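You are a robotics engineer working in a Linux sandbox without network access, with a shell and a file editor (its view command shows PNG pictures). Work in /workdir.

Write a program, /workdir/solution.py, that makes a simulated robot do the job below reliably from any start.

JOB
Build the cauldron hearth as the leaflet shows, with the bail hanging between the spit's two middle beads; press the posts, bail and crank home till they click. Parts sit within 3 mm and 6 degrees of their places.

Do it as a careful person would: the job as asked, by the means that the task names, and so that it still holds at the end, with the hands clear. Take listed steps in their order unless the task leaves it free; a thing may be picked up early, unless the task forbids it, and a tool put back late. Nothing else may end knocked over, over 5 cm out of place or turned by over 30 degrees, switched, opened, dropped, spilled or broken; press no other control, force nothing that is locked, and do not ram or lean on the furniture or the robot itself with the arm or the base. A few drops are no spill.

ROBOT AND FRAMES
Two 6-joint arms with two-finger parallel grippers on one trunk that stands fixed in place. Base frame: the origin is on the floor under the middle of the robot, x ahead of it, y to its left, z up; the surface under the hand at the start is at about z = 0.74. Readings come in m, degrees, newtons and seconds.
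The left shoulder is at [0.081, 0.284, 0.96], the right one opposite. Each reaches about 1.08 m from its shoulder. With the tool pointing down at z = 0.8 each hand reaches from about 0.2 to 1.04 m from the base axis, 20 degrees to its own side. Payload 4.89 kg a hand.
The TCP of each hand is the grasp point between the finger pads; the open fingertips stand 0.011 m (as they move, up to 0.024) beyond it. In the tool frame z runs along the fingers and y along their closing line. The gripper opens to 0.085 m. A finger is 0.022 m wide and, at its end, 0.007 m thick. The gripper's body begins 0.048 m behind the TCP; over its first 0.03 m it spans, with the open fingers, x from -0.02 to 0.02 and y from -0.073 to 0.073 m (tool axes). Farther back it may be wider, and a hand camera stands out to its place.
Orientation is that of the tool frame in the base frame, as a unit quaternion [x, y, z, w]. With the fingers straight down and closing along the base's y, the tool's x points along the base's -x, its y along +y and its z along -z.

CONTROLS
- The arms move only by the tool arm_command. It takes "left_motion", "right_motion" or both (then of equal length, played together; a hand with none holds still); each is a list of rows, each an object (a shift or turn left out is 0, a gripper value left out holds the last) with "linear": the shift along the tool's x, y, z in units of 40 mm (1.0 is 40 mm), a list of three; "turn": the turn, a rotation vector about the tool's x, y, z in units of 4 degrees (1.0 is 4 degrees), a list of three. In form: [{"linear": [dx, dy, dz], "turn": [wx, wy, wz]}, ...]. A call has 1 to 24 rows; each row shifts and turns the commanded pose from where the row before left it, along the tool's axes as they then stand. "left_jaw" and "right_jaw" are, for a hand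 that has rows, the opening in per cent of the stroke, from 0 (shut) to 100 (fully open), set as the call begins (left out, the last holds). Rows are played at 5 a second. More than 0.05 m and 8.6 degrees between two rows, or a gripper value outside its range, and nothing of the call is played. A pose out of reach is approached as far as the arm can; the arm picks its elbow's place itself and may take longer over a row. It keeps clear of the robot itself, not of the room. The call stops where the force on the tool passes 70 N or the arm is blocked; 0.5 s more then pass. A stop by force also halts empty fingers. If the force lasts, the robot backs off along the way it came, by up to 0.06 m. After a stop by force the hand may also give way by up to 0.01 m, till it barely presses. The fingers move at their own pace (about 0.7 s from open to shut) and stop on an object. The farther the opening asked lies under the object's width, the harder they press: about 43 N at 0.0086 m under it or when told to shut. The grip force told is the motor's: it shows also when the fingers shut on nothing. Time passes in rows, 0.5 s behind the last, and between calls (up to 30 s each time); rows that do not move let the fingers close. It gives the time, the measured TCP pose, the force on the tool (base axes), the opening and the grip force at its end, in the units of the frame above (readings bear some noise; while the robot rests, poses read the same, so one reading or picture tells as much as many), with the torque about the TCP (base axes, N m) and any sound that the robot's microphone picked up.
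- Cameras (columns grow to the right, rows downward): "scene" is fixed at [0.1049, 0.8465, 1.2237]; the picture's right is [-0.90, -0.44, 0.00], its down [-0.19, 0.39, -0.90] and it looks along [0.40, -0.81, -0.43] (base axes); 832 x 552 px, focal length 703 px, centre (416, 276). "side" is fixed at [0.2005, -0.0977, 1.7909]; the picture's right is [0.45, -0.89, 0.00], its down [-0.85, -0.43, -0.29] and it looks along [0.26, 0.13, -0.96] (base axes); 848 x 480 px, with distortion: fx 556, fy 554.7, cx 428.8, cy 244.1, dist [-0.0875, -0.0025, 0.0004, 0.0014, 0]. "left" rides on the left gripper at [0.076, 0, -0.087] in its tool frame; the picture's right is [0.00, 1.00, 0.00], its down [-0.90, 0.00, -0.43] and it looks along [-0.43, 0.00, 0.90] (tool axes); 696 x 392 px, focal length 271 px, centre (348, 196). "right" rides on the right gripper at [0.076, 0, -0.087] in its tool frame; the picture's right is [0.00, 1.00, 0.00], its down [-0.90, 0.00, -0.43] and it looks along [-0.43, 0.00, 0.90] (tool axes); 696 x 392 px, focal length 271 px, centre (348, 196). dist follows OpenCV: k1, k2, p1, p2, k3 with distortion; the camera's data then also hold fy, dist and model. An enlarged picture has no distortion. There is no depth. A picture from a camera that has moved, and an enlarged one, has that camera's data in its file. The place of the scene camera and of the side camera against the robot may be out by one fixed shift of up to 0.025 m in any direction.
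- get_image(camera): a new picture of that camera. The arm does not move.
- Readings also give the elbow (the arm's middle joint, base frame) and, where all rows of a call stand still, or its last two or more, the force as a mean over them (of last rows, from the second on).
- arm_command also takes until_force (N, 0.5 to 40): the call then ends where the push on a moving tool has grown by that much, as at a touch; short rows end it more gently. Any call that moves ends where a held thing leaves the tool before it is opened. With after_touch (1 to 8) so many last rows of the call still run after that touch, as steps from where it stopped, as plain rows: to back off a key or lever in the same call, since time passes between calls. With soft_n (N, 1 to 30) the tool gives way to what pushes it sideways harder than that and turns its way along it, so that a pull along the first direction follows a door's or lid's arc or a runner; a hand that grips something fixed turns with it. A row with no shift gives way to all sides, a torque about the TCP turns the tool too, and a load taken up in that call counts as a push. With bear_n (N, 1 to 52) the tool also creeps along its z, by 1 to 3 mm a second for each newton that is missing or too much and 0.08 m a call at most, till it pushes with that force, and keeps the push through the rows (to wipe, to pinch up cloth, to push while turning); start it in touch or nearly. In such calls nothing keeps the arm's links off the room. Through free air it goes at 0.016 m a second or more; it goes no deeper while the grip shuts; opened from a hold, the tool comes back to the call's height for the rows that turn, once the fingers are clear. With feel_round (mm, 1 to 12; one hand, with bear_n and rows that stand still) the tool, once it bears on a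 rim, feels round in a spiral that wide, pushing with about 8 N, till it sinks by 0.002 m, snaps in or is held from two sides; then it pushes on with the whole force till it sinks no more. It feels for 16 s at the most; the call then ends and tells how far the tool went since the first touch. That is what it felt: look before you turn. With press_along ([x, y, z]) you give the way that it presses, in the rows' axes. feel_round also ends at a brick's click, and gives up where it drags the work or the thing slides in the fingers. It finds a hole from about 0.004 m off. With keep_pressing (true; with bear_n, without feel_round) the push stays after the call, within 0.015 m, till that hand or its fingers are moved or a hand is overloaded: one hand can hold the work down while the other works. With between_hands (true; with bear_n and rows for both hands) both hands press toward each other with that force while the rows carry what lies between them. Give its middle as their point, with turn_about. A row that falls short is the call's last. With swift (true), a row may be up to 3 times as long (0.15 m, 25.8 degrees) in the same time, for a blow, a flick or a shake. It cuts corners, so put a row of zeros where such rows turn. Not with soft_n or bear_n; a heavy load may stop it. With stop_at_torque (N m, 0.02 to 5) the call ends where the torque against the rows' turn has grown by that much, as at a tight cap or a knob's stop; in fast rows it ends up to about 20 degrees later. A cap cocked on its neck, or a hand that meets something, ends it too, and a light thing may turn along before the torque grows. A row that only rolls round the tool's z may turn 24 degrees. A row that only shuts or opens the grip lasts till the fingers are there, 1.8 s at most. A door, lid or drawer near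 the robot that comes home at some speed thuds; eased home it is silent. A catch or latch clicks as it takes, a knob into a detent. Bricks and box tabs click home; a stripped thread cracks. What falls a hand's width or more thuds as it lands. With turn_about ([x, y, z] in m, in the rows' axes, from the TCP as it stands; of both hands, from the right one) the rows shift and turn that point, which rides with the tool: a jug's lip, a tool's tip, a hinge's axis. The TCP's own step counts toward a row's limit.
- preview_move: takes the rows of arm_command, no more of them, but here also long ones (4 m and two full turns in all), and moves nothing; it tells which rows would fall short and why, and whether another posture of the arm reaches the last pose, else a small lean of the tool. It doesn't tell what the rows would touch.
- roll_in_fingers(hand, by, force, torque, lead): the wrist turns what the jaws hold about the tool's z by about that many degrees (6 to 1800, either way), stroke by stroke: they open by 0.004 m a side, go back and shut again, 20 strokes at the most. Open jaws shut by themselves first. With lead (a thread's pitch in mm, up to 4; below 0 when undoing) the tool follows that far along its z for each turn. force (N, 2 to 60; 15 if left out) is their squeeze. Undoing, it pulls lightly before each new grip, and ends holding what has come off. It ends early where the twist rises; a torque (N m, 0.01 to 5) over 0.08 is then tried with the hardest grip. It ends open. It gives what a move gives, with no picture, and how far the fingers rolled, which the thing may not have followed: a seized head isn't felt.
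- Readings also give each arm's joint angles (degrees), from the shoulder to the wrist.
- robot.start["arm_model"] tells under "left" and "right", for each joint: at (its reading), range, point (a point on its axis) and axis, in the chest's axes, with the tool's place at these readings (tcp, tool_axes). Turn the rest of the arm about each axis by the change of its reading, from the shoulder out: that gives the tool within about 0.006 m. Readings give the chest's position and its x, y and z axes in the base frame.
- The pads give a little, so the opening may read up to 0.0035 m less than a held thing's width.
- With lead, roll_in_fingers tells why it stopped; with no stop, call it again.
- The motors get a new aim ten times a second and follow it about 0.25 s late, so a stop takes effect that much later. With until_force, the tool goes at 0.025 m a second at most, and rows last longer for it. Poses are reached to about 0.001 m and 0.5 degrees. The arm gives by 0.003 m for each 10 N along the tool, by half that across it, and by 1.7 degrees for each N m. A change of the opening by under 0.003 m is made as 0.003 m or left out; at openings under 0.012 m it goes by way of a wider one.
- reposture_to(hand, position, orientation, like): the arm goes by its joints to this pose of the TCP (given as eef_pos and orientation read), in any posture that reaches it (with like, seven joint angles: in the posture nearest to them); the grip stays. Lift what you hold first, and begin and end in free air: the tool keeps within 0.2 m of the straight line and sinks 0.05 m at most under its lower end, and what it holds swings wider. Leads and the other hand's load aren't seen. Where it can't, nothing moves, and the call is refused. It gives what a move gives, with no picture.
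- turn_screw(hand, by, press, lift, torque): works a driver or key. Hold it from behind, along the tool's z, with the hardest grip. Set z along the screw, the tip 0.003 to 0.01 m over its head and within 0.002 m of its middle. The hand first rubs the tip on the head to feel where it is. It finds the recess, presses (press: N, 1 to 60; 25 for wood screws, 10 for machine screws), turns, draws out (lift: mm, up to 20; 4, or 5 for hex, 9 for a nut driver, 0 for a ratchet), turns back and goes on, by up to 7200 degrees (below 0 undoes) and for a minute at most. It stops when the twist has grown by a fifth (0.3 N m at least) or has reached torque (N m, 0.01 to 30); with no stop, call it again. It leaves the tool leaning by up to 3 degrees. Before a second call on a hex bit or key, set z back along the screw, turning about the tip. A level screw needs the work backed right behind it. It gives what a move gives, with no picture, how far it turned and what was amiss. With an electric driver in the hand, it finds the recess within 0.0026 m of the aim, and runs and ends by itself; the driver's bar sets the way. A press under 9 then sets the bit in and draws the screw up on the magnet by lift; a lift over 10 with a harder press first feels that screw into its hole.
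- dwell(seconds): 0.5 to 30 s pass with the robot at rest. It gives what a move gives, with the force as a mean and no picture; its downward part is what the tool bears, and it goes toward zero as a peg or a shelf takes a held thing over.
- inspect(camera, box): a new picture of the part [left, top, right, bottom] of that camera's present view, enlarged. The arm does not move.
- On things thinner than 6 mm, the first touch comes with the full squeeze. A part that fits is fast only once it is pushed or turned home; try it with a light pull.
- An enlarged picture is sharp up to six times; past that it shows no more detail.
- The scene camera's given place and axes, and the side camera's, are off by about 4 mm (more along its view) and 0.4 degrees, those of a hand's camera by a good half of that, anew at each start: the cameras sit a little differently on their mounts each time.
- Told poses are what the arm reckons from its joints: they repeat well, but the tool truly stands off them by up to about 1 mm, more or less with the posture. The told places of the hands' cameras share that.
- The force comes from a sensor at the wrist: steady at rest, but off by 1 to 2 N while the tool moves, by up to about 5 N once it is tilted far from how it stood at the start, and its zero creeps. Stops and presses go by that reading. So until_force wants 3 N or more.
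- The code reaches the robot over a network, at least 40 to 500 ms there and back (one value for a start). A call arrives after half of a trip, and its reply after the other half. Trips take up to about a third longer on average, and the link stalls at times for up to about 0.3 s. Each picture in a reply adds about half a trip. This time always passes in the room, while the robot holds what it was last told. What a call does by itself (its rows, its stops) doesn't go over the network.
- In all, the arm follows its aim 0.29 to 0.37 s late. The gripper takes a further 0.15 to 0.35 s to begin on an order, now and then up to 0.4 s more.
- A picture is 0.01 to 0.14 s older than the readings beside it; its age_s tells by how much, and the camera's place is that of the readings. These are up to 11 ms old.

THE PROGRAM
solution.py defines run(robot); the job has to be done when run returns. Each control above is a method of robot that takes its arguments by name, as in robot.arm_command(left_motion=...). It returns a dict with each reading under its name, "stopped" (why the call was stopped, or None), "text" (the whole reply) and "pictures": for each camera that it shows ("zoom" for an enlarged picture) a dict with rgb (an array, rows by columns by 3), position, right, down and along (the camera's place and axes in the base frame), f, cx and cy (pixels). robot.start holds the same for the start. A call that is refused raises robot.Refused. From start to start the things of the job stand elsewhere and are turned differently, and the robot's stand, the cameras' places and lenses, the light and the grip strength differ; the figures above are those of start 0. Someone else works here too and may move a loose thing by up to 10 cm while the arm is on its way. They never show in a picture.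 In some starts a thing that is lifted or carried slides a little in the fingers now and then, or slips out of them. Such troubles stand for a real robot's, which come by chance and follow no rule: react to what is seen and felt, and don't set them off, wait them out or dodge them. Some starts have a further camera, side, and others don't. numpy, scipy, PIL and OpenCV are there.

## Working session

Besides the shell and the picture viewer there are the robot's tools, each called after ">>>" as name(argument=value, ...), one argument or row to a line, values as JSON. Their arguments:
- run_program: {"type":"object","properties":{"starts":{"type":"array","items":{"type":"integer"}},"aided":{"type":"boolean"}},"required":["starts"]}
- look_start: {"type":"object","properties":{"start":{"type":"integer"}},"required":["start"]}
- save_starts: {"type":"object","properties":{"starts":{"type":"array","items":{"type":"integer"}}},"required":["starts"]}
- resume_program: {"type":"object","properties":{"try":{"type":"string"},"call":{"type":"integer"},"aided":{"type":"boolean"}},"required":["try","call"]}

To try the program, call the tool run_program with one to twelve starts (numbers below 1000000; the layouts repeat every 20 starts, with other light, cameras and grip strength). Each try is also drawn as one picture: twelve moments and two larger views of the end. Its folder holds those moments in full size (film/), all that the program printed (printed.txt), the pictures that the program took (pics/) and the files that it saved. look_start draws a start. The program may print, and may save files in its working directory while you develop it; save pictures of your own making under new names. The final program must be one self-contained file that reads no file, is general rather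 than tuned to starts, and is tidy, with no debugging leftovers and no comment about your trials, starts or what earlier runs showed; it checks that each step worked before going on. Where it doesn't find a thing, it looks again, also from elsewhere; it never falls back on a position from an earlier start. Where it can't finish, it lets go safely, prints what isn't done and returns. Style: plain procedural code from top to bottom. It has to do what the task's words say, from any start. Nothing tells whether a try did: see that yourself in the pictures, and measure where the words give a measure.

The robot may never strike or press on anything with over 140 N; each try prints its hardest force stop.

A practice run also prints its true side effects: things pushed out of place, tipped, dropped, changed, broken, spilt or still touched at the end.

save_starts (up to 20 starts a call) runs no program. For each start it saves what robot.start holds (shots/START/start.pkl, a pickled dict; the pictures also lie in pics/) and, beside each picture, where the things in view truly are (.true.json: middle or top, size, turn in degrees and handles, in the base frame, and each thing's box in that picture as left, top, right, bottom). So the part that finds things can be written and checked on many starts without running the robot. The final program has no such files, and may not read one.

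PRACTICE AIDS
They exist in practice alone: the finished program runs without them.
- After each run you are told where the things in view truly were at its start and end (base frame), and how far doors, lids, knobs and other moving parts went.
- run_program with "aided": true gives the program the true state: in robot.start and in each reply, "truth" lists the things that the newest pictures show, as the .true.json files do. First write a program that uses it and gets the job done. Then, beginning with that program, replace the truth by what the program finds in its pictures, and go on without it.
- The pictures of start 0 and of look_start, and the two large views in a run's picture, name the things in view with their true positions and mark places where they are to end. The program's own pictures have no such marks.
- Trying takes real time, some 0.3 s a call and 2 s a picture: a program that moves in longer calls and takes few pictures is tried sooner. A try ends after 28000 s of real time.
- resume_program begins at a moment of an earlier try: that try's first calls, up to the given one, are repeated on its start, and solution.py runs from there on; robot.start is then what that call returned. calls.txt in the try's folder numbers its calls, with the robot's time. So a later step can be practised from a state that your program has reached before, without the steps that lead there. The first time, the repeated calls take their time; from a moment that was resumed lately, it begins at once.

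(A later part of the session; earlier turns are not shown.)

View /tmp/a.png

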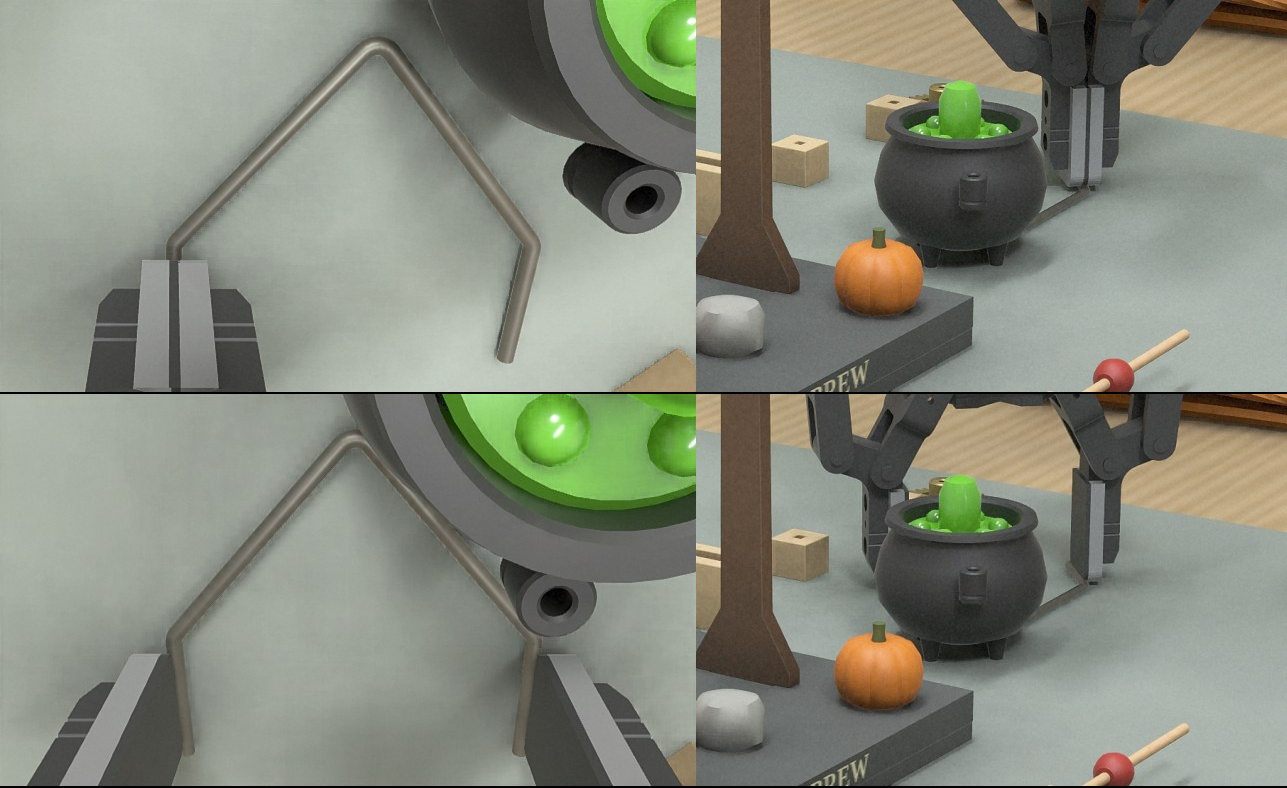

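```bash
cd /workdir/dev; wc -l src/*; cat mk; cat ck.py; cat src/10_geom.py | head -150
```

```text
   71 src/10_geom.py
  109 src/20_shapes.py
   99 src/30_parts.py
  184 src/40_fit.py
  302 src/45_find.py
  222 src/50_arm.py
  232 src/60_plan.py
  166 src/70_survey.py
  347 src/80_steps.py
  197 src/85_spit.py
   80 src/90_main.py
 2009 total
#!/bin/bash
cd /workdir/dev; cat src/*.py devlog.py "$@" > ../solution.py; python3 -c "import ast;ast.parse(open('/workdir/solution.py').read())" && python3 -m pyflakes ../solution.py 2>/dev/null; wc -l ../solution.py
import sys, zlib, base64; sys.path.insert(0,'/workdir/dev')
from util import *
def boot(g, run, tag):
    load_src(g); exec(open('/workdir/dev/devlog.py').read(), g)
    g['log'] = lambda *a: print(*a); g['snap'] = lambda *a: None
    g['restore'](base64.b64encode(zlib.compress(open(f'/workdir/runs/{run}/state_{tag}.pkl','rb').read())), None)
def scans(g, run, upto, n):
    fs=sorted(glob.glob(f'/workdir/runs/{run}/pics/*_zoom.json'), key=lambda f:int(os.path.basename(f).split('_')[0])); out=[]
    for f in fs[::-1]:
        if int(os.path.basename(f).split('_')[0])>upto: continue
        p=json.load(open(f))
        if p['position'][2]>1.15 and p['position'][0]>0.2 and p['f']<520:
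            p['rgb']=cv2.imread(f[:-4]+'png')[...,::-1].copy(); out.append(g['as_view'](p,g['CAMERAS']['left' if p['position'][1]>0 else 'right']))
            if len(out)==n: break
    return out[::-1]
def show(g, views, items, path='/tmp/a.png', size=130, zoom=3):
    rows=[]
    for entry,T in items:
        ims=[]; c=g['apply'](T,entry['middle'])
        for v in (g['best_views'](c,views)*4)[:4]:
            u=g['project'](v,c)[0]; M=np.array([[zoom,0,size*zoom/2-zoom*u[0]+(zoom-1)/2*0],[0,zoom,size*zoom/2-zoom*u[1]]],float)
            im=cv2.warpAffine(v['rgb'][...,::-1].copy(),M,(int(size*zoom),int(size*zoom)),flags=cv2.INTER_CUBIC)
            for a,b in g['project'](v,g['apply'](T,g['outline'](v,entry['form'],T,count=60)[0]))[0]@M[:,:2].T+M[:,2]: cv2.circle(im,(int(a),int(b)),1,(255,0,0),-1)
            ims.append(im)
        rows.append(np.hstack(ims))
    cv2.imwrite(path,np.vstack(rows))
import cv2
import numpy as np
from scipy.spatial import cKDTree
from scipy.spatial.transform import Rotation

MM = 0.001
X, Y, Z = np.eye(3)


# ---------------------------------------------------------------- poses (4 x 4 matrices)

def shift(*v):
    T = np.eye(4)
    T[:3, 3] = np.ravel(v)
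    return T


def turn(axis, degrees):
    T = np.eye(4)
    T[:3, :3] = Rotation.from_rotvec(unit(axis) * np.radians(degrees)).as_matrix()
    return T


def unit(v):
    v = np.asarray(v, float)
    return v / np.maximum(np.linalg.norm(v, axis=-1, keepdims=True), 1e-12)


def length(v):
    return float(np.linalg.norm(v))


def inv(T):
    return np.linalg.inv(T)


def apply(T, points):
    return np.asarray(points, float) @ T[:3, :3].T + T[:3, 3]


def frame(origin, z, x):
    """The pose at origin with this z axis and its x axis as near to x as can be."""
    z = unit(z)
    y = unit(np.cross(z, x))
    T = shift(origin)
    T[:3, :3] = np.column_stack([np.cross(y, z), y, z])
    return T


def nudged(T, twist):
    """T shifted by twist[:3] and turned about its own origin by twist[3:], both in base axes."""
    out = shift(T[:3, 3] + twist[:3])
    out[:3, :3] = Rotation.from_rotvec(twist[3:]).as_matrix() @ T[:3, :3]
    return out


def twist_between(A, B):
    return np.r_[B[:3, 3] - A[:3, 3], Rotation.from_matrix(B[:3, :3] @ A[:3, :3].T).as_rotvec()]


def angle(a, b):
    return float(np.degrees(np.arccos(np.clip(unit(a) @ unit(b), -1, 1))))


def heading(v):
    return float(np.degrees(np.arctan2(v[1], v[0])))


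def bearing(degrees):
    return np.array([np.cos(np.radians(degrees)), np.sin(np.radians(degrees)), 0.0])
```

```bash
cd /workdir/dev; cat src/20_shapes.py src/30_parts.py
```

```text
# ---------------------------------------------------------------- triangle meshes (sizes in mm)

def solid(points, faces):
    points, faces = np.asarray(points, float) * MM, np.asarray(faces)
    if np.linalg.det(points[faces]).sum() < 0:
        faces = faces[:, ::-1]
    return points, faces


def band(rings, sides):
    """The faces that join so many rings of so many points each."""
    i, j = np.meshgrid(np.arange(rings - 1) * sides, np.arange(sides))
    a, b = (i + j).ravel(), (i + (j + 1) % sides).ravel()
    return np.r_[np.c_[a, b, b + sides], np.c_[a, b + sides, a + sides]]


def lathe(profile, sides=32):
    """A solid turned about z from (radius, height) pairs: a ring if they make a loop, else closed at both ends."""
    if profile[0] != profile[-1]:
        profile = [(0.01, profile[0][1])] + list(profile) + [(0.01, profile[-1][1])]
    a = np.arange(sides) * 2 * np.pi / sides
    points = np.concatenate([np.c_[r * np.cos(a), r * np.sin(a), np.full(sides, z)] for r, z in profile])
    return solid(points, band(len(profile), sides))


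def plate(outline, low, high):
    """An anticlockwise outline in x and y, drawn out along z."""
    outline, n = np.array(outline, float), len(outline)
    left, cap = list(range(n)), []
    while len(left) > 2:
        ear = left[:3]
        a, b, c = outline[ear]
        others = outline[left[3:]]
        covered = (side_of(a, b, others) > 0) & (side_of(b, c, others) > 0) & (side_of(c, a, others) >= 0)
        if side_of(a, b, c) > 0 and not covered.any():
            cap.append(ear)
            left.pop(1)
        left = left[1:] + left[:1]
    points = np.r_[np.c_[outline, np.full(n, low)], np.c_[outline, np.full(n, high)]]
    return solid(points, np.r_[band(2, n), np.array(cap)[:, ::-1], np.array(cap) + n])


def side_of(a, b, p):
    return (b[..., 0] - a[..., 0]) * (p[..., 1] - a[..., 1]) - (b[..., 1] - a[..., 1]) * (p[..., 0] - a[..., 0])


def mirrored(half):
    return list(half) + [(-x, y) for x, y in half[::-1] if x > 0]


def block(x, y, z):
    return plate([(x[0], y[0]), (x[1], y[0]), (x[1], y[1]), (x[0], y[1])], *z)


def placed(piece, T):
    return apply(T, piece[0]), piece[1]


def at(x, y, z=0.0):
    return shift(x * MM, y * MM, z * MM)


def rod(a, b, radius):
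    along = np.subtract(b, a)
    piece = lathe([(radius, 0), (radius, length(along))], 16)
    return placed(piece, frame(np.multiply(a, MM), along, [0.1, 1, 0]))


def ring(radius, z, x=0.0, y=0.0):
    return [(x + radius * np.cos(a), y + radius * np.sin(a), z) for a in np.arange(32) * np.pi / 16]


def oblong(x, y, half_x, half_y, z=0.0):
    return [(x + i * half_x, y + j * half_y, z) for i, j in ((-1, -1), (1, -1), (1, 1), (-1, 1))]


def shape(pieces, drawn=(), crease=50, rough=(0, 0)):
    """Joins pieces into one mesh with its edges. drawn: closed lines that show on its faces.

    rough: by how much the real surface strays from it, and from what radius on.
    """
    starts = np.cumsum([0] + [len(points) for points, _ in pieces])
    points = np.concatenate([points for points, _ in pieces])
    faces = np.concatenate([faces + start for (_, faces), start in zip(pieces, starts)])
    corners = points[faces]
    normals = unit(np.cross(corners[:, 1] - corners[:, 0], corners[:, 2] - corners[:, 0]))
    sides = np.sort(faces[:, [0, 1, 1, 2, 2, 0]].reshape(-1, 2), axis=1)
    order = np.lexsort(sides.T)
    twin = (sides[order[:-1]] == sides[order[1:]]).all(1)
    first, second = order[:-1][twin], order[1:][twin]
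    bend = (normals[first // 3] * normals[second // 3]).sum(1)
    first, second, bend = first[bend < 0.99999], second[bend < 0.99999], bend[bend < 0.99999]
    lines = [np.stack([loop, np.roll(loop, 1, axis=0)], 1) * MM for loop in map(np.array, drawn)]
    return dict(points=points, faces=faces, normals=normals, edges=points[sides[first]],
                beside=np.c_[first // 3, second // 3], sharp=bend < np.cos(np.radians(crease)),
                lines=np.concatenate(lines + [np.zeros((0, 2, 3))]), rough=np.multiply(rough, MM))


def cloud(pieces, gap=2.5):
    """Points about gap mm apart on the faces and edges of these pieces."""
    form, chance, gap = shape(pieces), np.random.default_rng(0), gap * MM
    corners = form['points'][form['faces']]
    areas = np.linalg.norm(np.cross(corners[:, 1] - corners[:, 0], corners[:, 2] - corners[:, 0]), axis=1) / 2
    picked = chance.choice(len(areas), int(6 * areas.sum() / gap ** 2), p=areas / areas.sum())
    points = [np.linspace(a, b, int(length(b - a) / gap) + 2) for a, b in form['edges'][form['sharp']]]
    points.append((corners[picked] * chance.dirichlet(np.ones(3), len(picked))[..., None]).sum(1))
    points = np.concatenate(points)
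    return points[np.unique(np.round(points / gap), axis=0, return_index=True)[1]]


# ---------------------------------------------------------------- the kit (sizes in mm)

ON_EDGE = turn(X, 90)
PEGS = dict(stone=[36 * bearing(72 * k)[:2] for k in range(5)], broom=[(46, 76)], pumpkin=[(-46, 76), (-46, -76)])


def kind(pieces, colour=None, core=(0,), drawn=(), crease=50, symmetry=0, rests=(Z,), gap=2.5, rough=(0, 0), holder=(), twins=()):
    """A kind of thing. core: the pieces that have its colour. symmetry: how many turns about z look alike, 0 if all.

    rests: for each way that it can lie, which of its directions is up. twins: turns that leave it looking nearly the same.
    holder: what it stands in, the first way up, till it is taken out and becomes the kind under 'bare'.
    """
    inner = []
    for k in core:
        points = cloud([pieces[k]], gap)
        for corners, _ in holder:
            points = points[((points < corners.min(0) - MM) | (points > corners.max(0) + MM)).any(1)]
        for point in points[np.random.default_rng(1).choice(len(points), 48 // len(core))]:
            inner.append(points[np.linalg.norm(points - point, axis=1) < 8 * MM].mean(0))
    points = cloud(pieces, gap)
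    middle = (points.min(0) + points.max(0)) / 2
    entry = dict(form=shape(pieces + list(holder), drawn, crease, rough), colour=colour, core=np.array(inner), cloud=points,
                 middle=middle, centre=points.mean(0), radius=np.linalg.norm(points - middle, axis=1).max(),
                 symmetry=symmetry, rests=rests, twins=twins, lift=0.0)
    if holder:
        stand = cloud(holder)
        entry.update(rests=rests[:1], holder=stand, lift=(points @ rests[0]).min() - (stand @ rests[0]).min(),
                     bare=kind(pieces, colour, core, drawn, crease, symmetry, rests[1:], gap, rough, (), twins))
    return entry


def cut_out(half, thickness):
    return placed(plate(mirrored(half), -thickness / 2, thickness / 2), ON_EDGE)


def gear(inner, outer, colour, rests):
    rim = lathe([(inner + 1, 0), (outer, 0), (outer, 2.4), (inner, 2.4), (inner, 0), (inner + 1, 0)])
    hub = lathe([(3, 0), (5.4, 0), (5.4, 9.6), (5, 10), (2.4, 10), (1.9, 9.5), (1.9, 0.5), (2.4, 0), (3, 0)], 24)
    teeth = [(outer + 1) * bearing(a) for a in range(0, 360, 8)]
    entry = kind([rim, hub], colour, (0, 0, 1), crease=35, rough=(1, outer - 0.5), rests=rests)
    entry['cloud'] = np.r_[entry['cloud'], np.multiply(teeth, MM), (teeth + 2.4 * Z) * MM]
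    return entry


def catalogue():
    peg = lathe([(2.95, 0), (2.95, 6.4), (2.35, 7)], 12)
    bead = [(5.8 * np.cos(a), 5.5 * np.sin(a)) for a in np.radians(np.arange(-67.5, 90, 22.5))]
    dome = [(14 * np.cos(a), 26.2 + 14 * np.sin(a)) for a in np.radians(np.arange(0, 90, 15))]
    bubble = lathe([(3.2 * np.cos(a), 3.2 * np.sin(a)) for a in np.radians(np.arange(0, 90, 22.5))], 16)
    lug = lathe([(4.4, 27.5), (4.4, 38), (2.2, 38), (2.2, 29)], 16)
    return {
        'mat': kind([block((-259, 259), (-359, 359), (-6, 0))], 'mat', symmetry=2, gap=40),
        'leaflet': kind([placed(block((0, 3), (-210, 210), (8, 305)), turn(Y, 30)), block((0, 197), (-210, 210), (0, 2)),
                         placed(plate([(8, 2), (190, 2), (125, 200)], -150, 150), ON_EDGE)], 'white', symmetry=1, gap=10),
        'base': kind([block((-66, 66), (-100, 100), (-16, 0))] + [placed(peg, at(*p)) for p in sum(PEGS.values(), [])],
                     'slate', symmetry=1, gap=3.5,
                     drawn=[ring(18.4, 0), oblong(0, 72, 12.15, 3.15), oblong(0, -72, 12.15, 3.15),
                            oblong(48, -72, 3.15, 9.15)]),
        'light': kind([lathe([(16.8, 0), (18, 1.2), (18, 13.8), (16.8, 15)]),
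                       lathe([(2.4, 15), (4, 19), (3.6, 24), (0.2, 33)], 12)], 'ember', crease=35,
                      rests=(Z, X, X - Z)),
        'stone': kind([lathe([(9.7, 0), (10.7, 4.3), (10.6, 10), (8.7, 13.3), (5, 15)], 24)], 'grey', crease=60, rough=(0.7, 4.5),
                      rests=(Z, X, -Z)),
        'pumpkin': kind([lathe([(10, 0), (12.5, 3.7), (13.8, 9.4), (12.5, 15.4), (8.5, 19.3), (3, 20)], 24),
                         lathe([(2.2, 19), (2.2, 25)], 10)], 'orange', crease=60, rough=(0.5, 4.5),
                        rests=(Z, X, 0.7 * X - Z)),
        'broom': kind([lathe([(10.7, 0), (9.8, 13.8), (6.8, 27.2), (4.5, 33.4)], 24),
                       lathe([(2.33, 33.4), (2.33, 92)], 12)], 'straw', crease=60, rests=(Z, X + 0.09 * Z)),
        'headstone': kind([cut_out([(9, -9.5), (9, 0), (14, 0)] + dome + [(0, 40.2)], 6)], 'white', symmetry=2,
                          rests=(Z, Z, Y), holder=[block((-15.3, 15.3), (-9.3, 9.3), (-9.5, 0))]),
        'post': kind([cut_out([(11, -9.5), (12, -8.5), (12, 0), (18, 0), (18, 5), (8, 22), (7, 120), (12, 144), (7.5, 144),
                               (1.85, 134), (1.85, 131.3), (0.8, 130)], 6)], 'brown', symmetry=2, rests=(Z, Y, Z),
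                     holder=[block((-24.3, 24.3), (-9.3, 9.3), (-9.5, 14.5))]),
        'cauldron': kind([lathe([(12, 5), (20.5, 8.7), (27.4, 18.2), (28.95, 26.2), (27, 34.8), (23.4, 42.5), (25.4, 44.5),
                                 (25.4, 46.3), (25.1, 47), (21, 47), (20, 45.9), (20, 11.5)])]
                         + [placed(lug, at(x, 0)) for x in (-32.1, 32.1)]
                         + [placed(lathe([(2, 0), (3, 8)], 10), turn(Z, a) @ at(15.7, 0)) for a in (45, 135, 225, 315)],
                         'black', (0, 0, 1, 2), crease=40, symmetry=2, twins=[turn(Z, a) for a in (9, -9, 18, -18)]),
        'plug': kind([lathe([(18, 0), (19.4, 1.5), (19.4, 29.6), (18, 31.1), (7.05, 31.2), (7.05, 42), (5, 48.2)])]
                     + [placed(bubble, turn(Z, a) @ at(13.25, 0, 31)) for a in range(0, 360, 60)],
                     'green', crease=35, symmetry=6, rests=(Z, X, X - 0.77 * Z), twins=[turn(Z, a) for a in (15, 30, 45)]),
        'bail': kind([rod((x, 0, 25.5), (0, 0, 62.3), 1.4) for x in (-32, 32)]
                     + [rod((x, 0, 0), (x, 0, 25.5), 1.4) for x in (-32, 32)], 'wire', (0, 1), symmetry=2, rests=(Z, Y, Z),
                     holder=[block((x - 7, x + 7), (-7, 7), (0, 14)) for x in (-32, 32)], gap=1.5),
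        'spit': kind([placed(lathe(bead, 20), at(0, 0, z)) for z in (-63.3, -7.4, 7.4, 63.3)]
                     + [lathe([(1.65, -84), (1.65, 108)], 16)], 'red', (0, 1, 2, 3), rests=(X, X), twins=[turn(X, 180)],
                     holder=[block((-15.5, 4), (-10, 10), (z - 4, z + 4)) for z in (-35, 35)]),
        'big gear': gear(13.1, 17.5, 'brass', (Z, -Z)),
        'little gear': gear(8.7, 11.5, 'steel', (Z, -Z, X - Z)),
        'crank': kind([lathe([(7, 0), (7, 13), (6, 14)]), block((5, 22.7), (-3.25, 3.25), (0.5, 5)),
                       placed(lathe([(3.2, 0.3), (3.2, 18.3), (2.5, 19)], 20), at(20.8, 0))], 'red', (0, 0, 1, 2),
                      crease=35, symmetry=1, gap=1.5,
                      rests=(Y - 0.186 * X, -Y - 0.186 * X, Z, 0.2 * X - Z)),
    }


KINDS = catalogue()
```

```bash
cd /workdir/dev; cat src/40_fit.py src/45_find.py
```

```text
# ---------------------------------------------------------------- fitting shapes to pictures

def as_view(picture, camera):
    told = shift(picture['position'])
    axes = np.column_stack([picture['right'], picture['down'], picture['along']])
    told[:3, :3] = Rotation.from_matrix(axes).as_matrix()
    lab = cv2.cvtColor(picture['rgb'].astype(np.float32) / 255, cv2.COLOR_RGB2Lab)
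    return dict(pose=told @ camera['correction'], told=told, camera=camera, f=picture['f'], rgb=picture['rgb'],
                centre=np.array([picture['cx'], picture['cy']]) - 0.5,
                lab=cv2.GaussianBlur(lab, (0, 0), 0.8) * np.float32([1, 1.5, 1.5]), screens=[])


def project(view, points):
    """Pixels and depths of points of the base frame."""
    c = apply(inv(view['pose']), points)
    return c[..., :2] / np.maximum(c[..., 2:], 1e-3) * view['f'] + view['centre'], c[..., 2]


def rays(view, pixels):
    flat = (np.asarray(pixels, float) - view['centre']) / view['f']
    return np.concatenate([flat, np.ones_like(flat[..., :1])], -1) @ view['pose'][:3, :3].T


def on_level(view, pixels, z):
    d, eye = rays(view, pixels), view['pose'][:3, 3]
    return eye + d * (z - eye[2]) / d[..., 2:]


def in_picture(view, pixels, margin=3):
    size = np.array(view['rgb'].shape[1::-1])
    return ((pixels > margin) & (pixels < size - 1 - margin)).all(-1)


def sample(image, pixels):
    pixels = pixels.astype(np.float32)
    return cv2.remap(image, pixels[..., 0], pixels[..., 1], cv2.INTER_LINEAR, borderMode=cv2.BORDER_REPLICATE)


def facing(form, T, view):
    eye = apply(inv(T), view['pose'][:3, 3])
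    return ((eye - form['points'][form['faces'][:, 0]]) * form['normals']).sum(1) > 0


def hidden(view, points, solids):
    """Which points lie behind one of the solids, given as (shape, pose)."""
    pixels, depth = project(view, points)
    out = np.zeros(len(points), bool)
    for form, T in solids:
        uv, z = project(view, apply(T, form['points']))
        faces = form['faces'][facing(form, T, view) & (z[form['faces']] > 0.01).all(1)]
        corners = uv[faces]
        low, high = corners.min(1), corners.max(1)
        i, j = np.nonzero((pixels[:, :1] >= low[:, 0]) & (pixels[:, :1] <= high[:, 0])
                          & (pixels[:, 1:] >= low[:, 1]) & (pixels[:, 1:] <= high[:, 1]))
        a, b, c = corners[j].transpose(1, 0, 2)
        shares = np.c_[side_of(b, c, pixels[i]), side_of(c, a, pixels[i]), side_of(a, b, pixels[i])]
        shares /= np.minimum(shares.sum(1, keepdims=True), -1e-12)
        nearness = (shares / z[faces[j]]).sum(1)
        out[i[(shares > 0).all(1) & (nearness * (depth[i] - 0.4 * MM) > 1)]] = True
    return out


def outline(view, form, T, others=(), count=260):
    """Points on the visible edges of a shape: its frame's coordinates and each edge's normal in the picture."""
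    front = facing(form, T, view)[form['beside']]
    shown = (front[:, 0] != front[:, 1]) | (form['sharp'] & front.any(1))
    edges = np.r_[form['edges'][shown], form['lines']]
    ends, depth = project(view, apply(T, edges))
    step = ends[:, 1] - ends[:, 0]
    span = np.linalg.norm(step, axis=1) * (depth > 0.02).all(1)
    total = np.cumsum(span)
    marks = np.arange(0.5, min(total[-1] / 2.5, 20 * count)) * max(2.5, total[-1] / (20 * count))
    k = np.minimum(np.searchsorted(total, marks), len(span) - 1)
    points = edges[k, 1] + (edges[k, 0] - edges[k, 1]) * ((total[k] - marks) / np.maximum(span[k], 1e-9))[:, None]
    keep = np.flatnonzero(in_picture(view, project(view, apply(T, points))[0]))
    keep = keep[::len(keep) // (2 * count) + 1]
    keep = keep[~hidden(view, apply(T, points[keep]), [(form, T)] + list(others) + view['screens'])]
    return points[keep], unit(step[k[keep]] @ [[0, 1], [-1, 0]])


def edge_strength(view, pixels, normals, reach):
    """How sharply the colour changes along each normal, out to reach pixels on both sides."""
    gap = max(0.7, reach / 30)
    offsets = np.arange(-np.ceil(reach / gap) - 2, np.ceil(reach / gap) + 3) * gap
    lines = pixels[:, None] + normals[:, None] * offsets[:, None]
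    along = (normals @ [[0, 1], [-1, 0]])[:, None]
    colour = sum(sample(view['lab'], lines + along * s) for s in (-3, -1.5, 0, 1.5, 3)) / 5
    sideways = (sample(view['lab'], lines + along * 1.5) - sample(view['lab'], lines - along * 1.5)) / 3
    across = np.linalg.norm(colour[:, 2:] - colour[:, :-2], axis=2) / (2 * gap)
    strength = across - 0.5 * np.linalg.norm(sideways[:, 1:-1], axis=2)
    return offsets[1:-1], np.maximum(strength, 0) * in_picture(view, lines[:, 1:-1], 1), across


def edges_near(view, pixels, normals, reach):
    """The four clearest edges along each normal: their offsets in pixels and their clearness from 0 to 1."""
    offsets, strength, across = edge_strength(view, pixels, normals, reach)
    before, here, after = across[:, :-2], across[:, 1:-1], across[:, 2:]
    peaks = np.where((here > before) & (here >= after), strength[:, 1:-1], 0)
    exact = offsets[1:-1] + (offsets[1] - offsets[0]) * (after - before) / np.maximum(
        2 * (2 * here - before - after), 1e-6)
    best = np.argsort(-peaks, axis=1)[:, :4]
    peaks = np.take_along_axis(peaks, best, 1)
    return np.take_along_axis(exact, best, 1) * (peaks > 0), peaks ** 2 / (peaks ** 2 + 1.2 ** 2)


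def body(form, T, slack_mm, slack_degrees, axes=None, only_in=None):
    """A shape to be fitted, with how far it may be off along and about the axes of a pose, or else the base frame's."""
    axes = shift(T[:3, 3]) if axes is None else axes
    slack = np.r_[np.ones(3) * slack_mm * MM, np.radians(np.ones(3) * slack_degrees)]
    carry = np.eye(6)
    carry[:3, 3:] = np.cross(np.eye(3), axes[:3, 3] - T[:3, 3]).T
    carry = np.kron(np.eye(2), axes[:3, :3].T) @ carry / slack[:, None]
    return dict(form=form, pose=T, guess=T, trust=carry.T @ carry, only_in=only_in)


def matches(view, item, others, reach):
    """Edges near a body's outline (offsets in m), and how a shift or turn of the body changes the offsets."""
    local, normals = outline(view, item['form'], item['pose'], others)
    if len(local) < 8:
        return None
    points = apply(item['pose'], local)
    pixels, depth = project(view, points)
    pixel, (rough, beyond) = np.median(depth) / view['f'], item['form']['rough']
    offsets, clearness = edges_near(view, pixels, normals, max(3.0, reach / pixel, 2.5 * rough / pixel))
    push = np.c_[normals, -(normals * (pixels - view['centre'])).sum(1) / view['f']] @ view['pose'][:3, :3].T
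    return dict(points=points, push=push, offsets=offsets * (depth / view['f'])[:, None], clearness=clearness,
                blur=np.maximum(pixel, rough * (np.hypot(local[:, :1], local[:, 1:2]) > beyond)))


def lever(match, origin):
    return np.c_[match['push'], np.cross(match['points'] - origin, match['push'])]


def fit(views, bodies, reach=3 * MM, cameras=()):
    """Moves the bodies till their outlines lie on the pictures' edges, and scores each by the share that does.

    cameras: (views, slack in mm, slack in degrees) for views whose common camera may be off too.
    """
    cameras = [(group, body(None, np.eye(4), mm, degrees)) for group, mm, degrees in cameras]
    unknowns = list(bodies) + [error for _, error in cameras]
    size = 6 * len(unknowns)
    reaches = [reach * 0.6 ** k for k in range(12) if reach * 0.6 ** k > 0.5 * MM] + [0.5 * MM, 0.4 * MM]
    for reach in reaches:
        found = []
        for view in views:
            present = [b for b in bodies if b['only_in'] is None or b['only_in'] is view]
            for item in present:
                n = [b is item for b in bodies].index(True)
                match = matches(view, item, [(b['form'], b['pose']) for b in present if b is not item], reach)
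                if match is None:
                    continue
                J = np.zeros((len(match['points']), size))
                J[:, 6 * n:6 * n + 6] = lever(match, item['pose'][:3, 3])
                for k, (group, _) in enumerate(cameras, len(bodies)):
                    if any(view is member for member in group):
                        J[:, 6 * k:6 * k + 6] = -lever(match, view['pose'][:3, 3]) @ np.kron(
                            np.eye(2), view['pose'][:3, :3])
                found.append((item, match, J))
        step = np.zeros(size)
        for width in reach * np.array([0.6, 0.5, 0.4, 0.35]):
            H, g = np.zeros((size, size)), np.zeros(size)
            for n, item in enumerate(unknowns):
                H[6 * n:6 * n + 6, 6 * n:6 * n + 6] = item['trust']
                g[6 * n:6 * n + 6] = item['trust'] @ twist_between(item['pose'], item['guess'])
            for _, match, J in found:
                spread = np.maximum(width, 0.7 * match['blur'])
                odds = match['clearness'] * np.exp(-0.5 * ((match['offsets'] - (J @ step)[:, None]) / spread) ** 2)
                odds *= min(1.0, 60 / len(J)) / (odds.sum(1, keepdims=True) + 0.15) / spread ** 2
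                H += J.T @ (J * odds.sum(1)[:, None])
                g += J.T @ (odds * match['offsets']).sum(1)
            step = np.linalg.solve(H, g)
        for n, item in enumerate(unknowns):
            item['pose'] = nudged(item['pose'], step[6 * n:6 * n + 6])
            item['doubt'] = np.sqrt(np.diag(np.linalg.inv(H))[6 * n:6 * n + 6])
        for k, (group, _) in enumerate(cameras, len(bodies)):
            for view in group:
                view['pose'] = view['pose'] @ nudged(np.eye(4), step[6 * k:6 * k + 6])
    for item in bodies:
        hits = [(m['clearness'] * (abs(m['offsets'] - (J @ step)[:, None]) < np.maximum(0.3 * MM, m['blur']))).max(1)
                for owner, m, J in found if owner is item]
        item['scores'] = [float(h.mean()) for h in hits]
        item['score'] = float(np.concatenate(hits).mean()) if hits else 0.0



# ---------------------------------------------------------------- finding things

# Against the mat: log(red / green), log(blue / green) and log(brightness), as (middle, spread).
COLOURS = dict(mat=((0, 0, -0.1), (0.025, 0.025, 0.4)), table=((0.23, -0.23, 0), (0.04, 0.05, 0.4)),
               white=((0.07, -0.02, 0.1), (0.025, 0.06, 0.6)), grey=((0.062, 0.015, 0), (0.025, 0.03, 0.45)),
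               slate=((0.035, 0.04, -0.5), (0.03, 0.03, 0.3)), black=((0.06, 0.05, -1.5), (0.06, 0.06, 0.6)),
               ember=((0.8, -0.36, -0.4), (0.12, 0.2, 0.5)), orange=((0.66, -0.8, -0.35), (0.09, 0.18, 0.5)),
               straw=((0.24, -0.63, -0.45), (0.08, 0.16, 0.4)), brown=((0.3, -0.22, -1.1), (0.09, 0.1, 0.35)),
               green=((-0.49, -0.9, 0), (0.15, 0.35, 0.5)), red=((0.9, -0.06, -0.8), (0.25, 0.12, 0.45)),
               brass=((0.19, -0.44, -0.3), (0.07, 0.11, 0.6)), wire=((0.04, -0.03, -0.6), (0.15, 0.15, 0.25)),
               steel=((0.07, 0.01, 0.1), (0.032, 0.045, 1.0)))
WORKSPACE = np.array([[0.15, -0.65], [1.05, 0.65]])
ROOM = {}
THINGS = []


def tint(view):
    level = np.log(cv2.GaussianBlur(view['rgb'].astype(np.float32), (0, 0), 1.0) + 4)
    return np.dstack([level[..., 0] - level[..., 1], level[..., 2] - level[..., 1], level[..., 1]])


def colour_cast(views):
    """The mat's hue as a camera shows it: the one that is common together with the table's."""
    hues = np.concatenate([tint(view)[::4, ::4, :2].reshape(-1, 2) for view in views])
    counts = cv2.GaussianBlur(np.histogram2d(*hues.T, bins=200, range=[(-1, 1)] * 2)[0], (0, 0), 1.5)
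    both = counts * np.roll(counts, np.round(np.multiply(COLOURS['table'][0][:2], -100)).astype(int), (0, 1))
    return (np.array(np.unravel_index(both.argmax(), both.shape)) - 99.5) / 100


def likeness(view, colour):
    """How much each pixel has this colour, from 0 to 1, and whether nothing is in front of it."""
    values = tint(view) - np.float32([*view['camera']['cast'], 0])
    values[view['rgb'].min(2) > 235, :2] = COLOURS['steel'][0][:2]
    plain = np.minimum(*[np.linalg.norm(values[..., :2] - COLOURS[c][0][:2], axis=2) for c in ('mat', 'table')]) < 0.04
    if colour == 'wire':
        values[..., 2] -= cv2.morphologyEx(values[..., 2], cv2.MORPH_CLOSE, np.ones((int(view['f'] / 40),) * 2))
    else:
        values[..., 2] -= np.median(values[..., 2][plain] if plain.any() else values[..., 2])
    middle, spread = np.float32(COLOURS[colour])
    clear = np.pad(np.ones(np.subtract(plain.shape, 2), np.float32), 1)
    for form, T in view['screens']:
        pixels, depth = project(view, apply(T, form['points']))
        for face in form['faces'][(depth[form['faces']] > 0.01).all(1)]:
            cv2.fillConvexPoly(clear, np.round(pixels[face]).astype(np.int32), 0)
    return np.dstack([np.exp(-0.5 * (((values - middle) / spread) ** 2).sum(2)) * clear, clear])


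def ground(points):
    """The height of the table, the mat or the base under each point."""
    height = np.full(np.shape(points)[:-1], ROOM['table'])
    for name in ('mat', 'base'):
        if name in ROOM:
            local, half = apply(inv(ROOM[name]['pose']), points), KINDS[name]['form']['points'].max(0)
            height[(abs(local[..., :2]) < half[:2]).all(-1)] = ROOM[name]['pose'][2, 3]
    return height


def resting(entry, up):
    """The pose of a kind that lies with this direction up, over the origin of a floor."""
    T = inv(frame([0, 0, 0], up, X if abs(unit(up)[0]) < 0.9 else Z))
    return shift(*-apply(T, entry['centre'])[:2], entry['lift'] - apply(T, entry['cloud'])[:, 2].min()) @ T


def laid(entry, T):
    """T as a thing would lie there: on its nearest side, and tipped if it reaches over an edge."""
    ups = list(unit(entry['rests']))
    if entry['symmetry'] not in (1, 2):
        ups = [turn(Z, heading(T[2, :3]))[:3, :3] @ up for up in ups]
    elif entry['symmetry'] == 2:
        ups += [up * [-1, -1, 1] for up in ups]
    centre = apply(T, entry['centre'])

    def set_down(pose, tip):
        pose = shift(centre) @ tip @ shift(-apply(pose, entry['centre'])) @ pose
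        points = apply(pose, entry['cloud'])
        return shift(0, 0, entry['lift'] + (ground(points) - points[:, 2]).max()) @ pose

    def height(pose):
        return apply(pose, entry['centre'])[2]

    now = T[:3, :3] @ min(ups, key=lambda up: angle(up, T[2, :3]))
    T = set_down(T, turn(np.cross(now, Z), angle(now, Z)))
    tips = [turn(bearing(heading(ROOM['mat']['pose'][:3, 0]) + a), 3) for a in range(0, 360, 45)]
    for _ in range(0 if 'holder' in entry else 13):
        tipped = min((set_down(T, tip) for tip in tips), key=height)
        if height(tipped) > height(T) - 0.03 * MM:
            break
        T = tipped
    return T


def ways_round(entry, up, step):
    """The turns about the vertical that look different for a kind that lies with this direction up."""
    full = 360 if angle(up, Z) % 180 > 1 else 360 / entry['symmetry'] if entry['symmetry'] else 1
    return [turn(Z, degrees) for degrees in np.arange(0, full, step)]


def plan_grid(low, high, cell):
    return np.stack(np.meshgrid(*[np.arange(a, b, cell) for a, b in zip(low, high)], [0.0], indexing='ij'), -1)[:, :, 0]


def agreement(views, images, points):
    """From 0 to 1, how well all the views that see each point show the images' colour there."""
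    seen = np.array([sample(image, project(view, points)[0]) for view, image in zip(views, images)])
    logs = np.log(seen[..., 0] + 0.1) * seen[..., 1]
    return np.exp((logs.sum(0) + 0.1 * np.log(0.1)) / (seen[..., 1].sum(0) + 0.1)) - 0.1


def patch(views, colour, z):
    """The points of the largest patch of this colour at this height."""
    grid = plan_grid(*WORKSPACE, 3 * MM) + z * Z
    lit = (agreement(views, [likeness(view, colour) for view in views], grid) > 0.3).astype(np.uint8)
    lit = cv2.morphologyEx(cv2.morphologyEx(lit, cv2.MORPH_CLOSE, np.ones((3, 3))), cv2.MORPH_OPEN, np.ones((5, 5)))
    labels = cv2.connectedComponents(lit)[1]
    return grid[labels == np.bincount(labels[labels > 0], minlength=1).argmax()]


def squared_up(points):
    """The pose in the middle of the tightest rectangle round level points, its x axis away from the robot."""
    middle, _, degrees = cv2.minAreaRect(np.float32(points[:, :2]))
    return shift(*middle, points[0, 2]) @ turn(Z, (degrees + 45) % 90 - 45)


def colour_peaks(entry, rests, views, count):
    """The likeliest poses of this kind, by where its colour shows in the pictures."""
    cell = 2.5 * MM
    grid = plan_grid(*WORKSPACE, cell)
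    grid[..., 2] = ground(grid)
    images = [likeness(view, entry['colour']) for view in views]
    layers = {}

    def values(points, cells):
        steps = np.round(points / [cell, cell, 2 * cell]).astype(int)
        for k in set(steps[:, 2]) - set(layers):
            layers[k] = np.pad(agreement(views, images, grid + 2 * cell * k * Z), 60)
        return np.array([layers[k][cells[0] + i + 60, cells[1] + j + 60] for i, j, k in steps])

    support = sum(agreement(views, [likeness(view, colour) for view in views], grid) for colour in ('mat', 'table', 'slate'))
    support = cv2.morphologyEx(np.uint8(support > 0.3), cv2.MORPH_CLOSE, np.ones((29, 29)))
    peaks = []
    for up in rests:
        rest = resting(entry, up)
        core, points = apply(rest, entry['core']), apply(rest, entry['cloud'])
        span = np.linalg.norm(points[:, :2], axis=1).max()
        ways = np.array([bearing(a) for a in range(0, 360, 15)])
        halo = points[(points @ ways.T).argmax(0)] + 3 * cell * ways
        halo[:, 2] = np.median(core[:, 2])
        lit = values(core[::6] * Z, np.indices(support.shape)).max(0) > 0.15
        cells = np.nonzero(cv2.dilate(np.uint8(lit), np.ones((int(min(span, 0.02) * 2 / cell) | 1,) * 2)) & support)
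        turns = ways_round(entry, up, min(20, np.degrees(1.5 * cell / span)))
        scores = np.array([values(apply(T, core), cells).mean(0) - np.sort(values(apply(T, halo), cells), 0)[-4:].mean(0)
                           for T in turns])
        best, places = scores.max(0), grid[cells]
        for _ in range(count if len(best) else 0):
            k = best.argmax()
            if best[k] > 0.11:
                peaks.append((best[k], shift(places[k]) @ turns[scores[:, k].argmax()] @ rest))
            best[np.linalg.norm(places - places[k], axis=1) < 0.02] = 0
    return sorted(peaks, key=lambda peak: -peak[0])


def leaning_peaks(entry, views, taken):
    """The likeliest poses of a thing that leans or lies on others, by where its colour shows away from the taken points."""
    cell, chance, core = 3 * MM, np.random.default_rng(len(views)), entry['core'] - entry['centre']
    images = [likeness(view, entry['colour']) for view in views]
    mat = apply(ROOM['mat']['pose'], KINDS['mat']['form']['points'])
    floor = plan_grid(mat.min(0)[:2] - 0.05, mat.max(0)[:2] + [-0.1, 0.05], cell) + ROOM['table'] * Z
    grid = floor[:, :, None] + np.arange(0, 0.11, cell)[:, None] * Z
    volume = np.dstack([agreement(views, images, grid[:, :, k]) for k in range(grid.shape[2])]) * (grid[..., 2] > ground(grid))
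    volume[volume > 0.1] *= taken.query(grid[volume > 0.1], distance_upper_bound=2.5 * MM)[0] > 1
    volume, lit = np.pad(volume, 1), grid[volume > 0.25]
    if not len(lit):
        return []
    turns = Rotation.random(40000, random_state=chance)
    places = chance.choice(lit, len(turns)) - turns.apply(chance.choice(core, len(turns)))
    for spread in (0.008, 0.005, 0.003, 0.002, 0.001):
        cells = np.round((core @ turns.inv().as_matrix() + (places - grid[0, 0, 0])[:, None]) / cell).astype(int) + 1
        scores = volume[tuple(np.clip(cells, 0, np.array(volume.shape) - 1).T)].mean(0)
        left, kept = scores.copy(), []
        for _ in range(24):
            kept.append(left.argmax())
            apart = np.linalg.norm(places - places[kept[-1]], axis=1)
            left[apart < 0.015] *= 0.96
            left[(apart < 0.015) & ((turns * turns[kept[-1]].inv()).magnitude() < 0.5)] = 0
        peaks = [(scores[k], nudged(shift(places[k]), np.r_[0, 0, 0, turns[k].as_rotvec()]) @ shift(-entry['centre'])) for k in kept]
        jolts = chance.normal(0, spread, (400 * len(kept), 6)) * (np.arange(400 * len(kept)) >= len(kept))[:, None]
        turns = Rotation.from_rotvec(jolts[:, 3:] / entry['radius']) * turns[kept * 400]
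        places = places[kept * 400] + jolts[:, :3]
    return [peak for peak in peaks if peak[0] > 0.11]


def middle_of(thing):
    return apply(thing['pose'], thing['kind']['middle'])


def cloud_of(*things):
    return np.concatenate([apply(thing['pose'], thing['kind']['cloud']) for thing in things])


def beside(things, *excepted):
    return [thing for thing in things if not any(thing is t for t in excepted)]


def family(thing):
    """A thing with all that is fitted to it."""
    return [thing] + [t for part in THINGS if part['on'] is thing for t in family(part)]


def move_thing(thing, T):
    change = T @ inv(thing['pose'])
    for member in family(thing):
        member['pose'] = change @ member['pose']


def solids_of(things):
    return [(thing['kind']['form'], thing['pose']) for thing in things]


def joined(things):
    """One shape for several things, in the frame of the first."""
    first = things[0]['kind']['form']
    pieces = [placed((form['points'], form['faces']), inv(things[0]['pose']) @ T) for form, T in solids_of(things)]
    return dict(shape(pieces, crease=40), lines=first['lines']) if len(things) > 1 else first


def best_views(point, views):
    """The pictures that show a point in most detail."""
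    views = [view for view in views if in_picture(view, project(view, point)[0], 10)]
    return sorted(views, key=lambda view: project(view, point)[1] / view['f'])[:4]


def colour_share(entry, T, views):
    seen = [sample(likeness(view, entry['colour']), project(view, apply(T, entry['core']))[0][None])[..., 0].mean()
            for view in best_views(apply(T, entry['middle']), views)]
    return np.mean(seen or [0.0])


def examine(entry, T, views, twins=True):
    """Fits a thing that rests near T to the pictures that show it best, and gives its score and its pose."""
    near = best_views(apply(T, entry['middle']), views) if entry['radius'] < 0.09 else views
    for reach, tilt, rise in ((10, 2, 1), (4, 4, 2), (1.5, 1, 1)):
        T = laid(entry, T)
        if reach < 2 and np.ptp(ground(apply(T, entry['cloud']))) == 0:
            tilt, rise = 0.2, 0.05
        item = body(entry['form'], T, [4, 4, rise], [tilt, tilt, 20], shift(apply(T, entry['middle'])))
        fit(near, [item], reach * MM)
        T = item['pose']
    toppled = angle(entry['rests'][0], T[2, :3]) > 40 and entry['symmetry'] != 1 and len(entry['rests']) > 1
    trials = [(item['score'] - 0.12 * toppled, T)]
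    for twin in entry['twins'] if twins else ():
        score, U = examine(entry, T @ twin, views, False)
        trials.append((score - 0.015, U))
    return max(trials, key=lambda trial: trial[0])


def examine_leaning(entry, T, views):
    """Fits a thing that may be tilted any way near T, and gives its score and its pose."""
    near = best_views(apply(T, entry['middle']), views) if entry['radius'] < 0.05 else views
    for reach in (6, 4, 1.5):
        item = body(entry['form'], T, reach, 2.5 * reach, shift(apply(T, entry['middle'])))
        fit(near, [item], reach * MM)
        T = item['pose']
    points = apply(T, entry['cloud'])
    return item['score'] - 0.14 - 0.3 * ((ground(points) - points[:, 2]).max() > 2.5 * MM), T


def find(entry, count, views, known, toppled):
    """The poses of up to count things of this kind, other than the known things."""
    rests = entry['rests'] if toppled or entry['symmetry'] == 1 else entry['rests'][:1]
    taken = cKDTree(cloud_of(*known))

    def vacant(T):
        return np.median(taken.query(apply(T, entry['core']))[0]) > 4 * MM

    peaks = [(score, T) for score, T in colour_peaks(entry, rests, views, 9) if vacant(T)]
    trials = [(min(1, score / 0.2),) + examine(entry, T, views) for score, T in peaks]
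    poses = []
    for colour, edges, T in sorted(trials, key=lambda trial: -trial[0] * trial[1]):
        apart = all(length(apply(T, entry['centre']) - apply(U, entry['centre'])) > 0.018 for U in poses)
        if colour * edges > 0.4 and apart and vacant(T) and len(poses) < count:
            poses.append(T)
    return poses


def refit(thing, views):
    """Fits a loose thing anew, trying the other ways that it can lie too. False if it isn't there."""
    entry = thing['kind']
    trials = [examine(entry, thing['pose'], views, entry['symmetry'] > 0)]
    if trials[0][0] < 0.68 and 'holder' not in entry and colour_share(entry, trials[0][1], views) > 0.1:
        place = shift(apply(trials[0][1], entry['centre']))
        trials += [examine(entry, place @ spin @ resting(entry, up), views)
                   for up in entry['rests'] for spin in ways_round(entry, up, 30)]
    score, T = max(trials, key=lambda trial: trial[0])
    share = colour_share(entry, T, views)
    there = share > 0.15 and score + 0.4 * min(share, 0.5) > 0.52
    log('refit', thing['name'], round(score, 2), round(colour_share(entry, T, views), 2), 'moved', (apply(T, entry['centre']) - apply(thing['pose'], entry['centre'])) / MM, 'tilt', round(angle(T[:3, 2], Z), 1), len(trials))
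    snap('refit_' + thing['name'], views if len(views) < 4 else [], [dict(form=entry['form'], pose=T)])
    if there:
        move_thing(thing, T)
    return there
```

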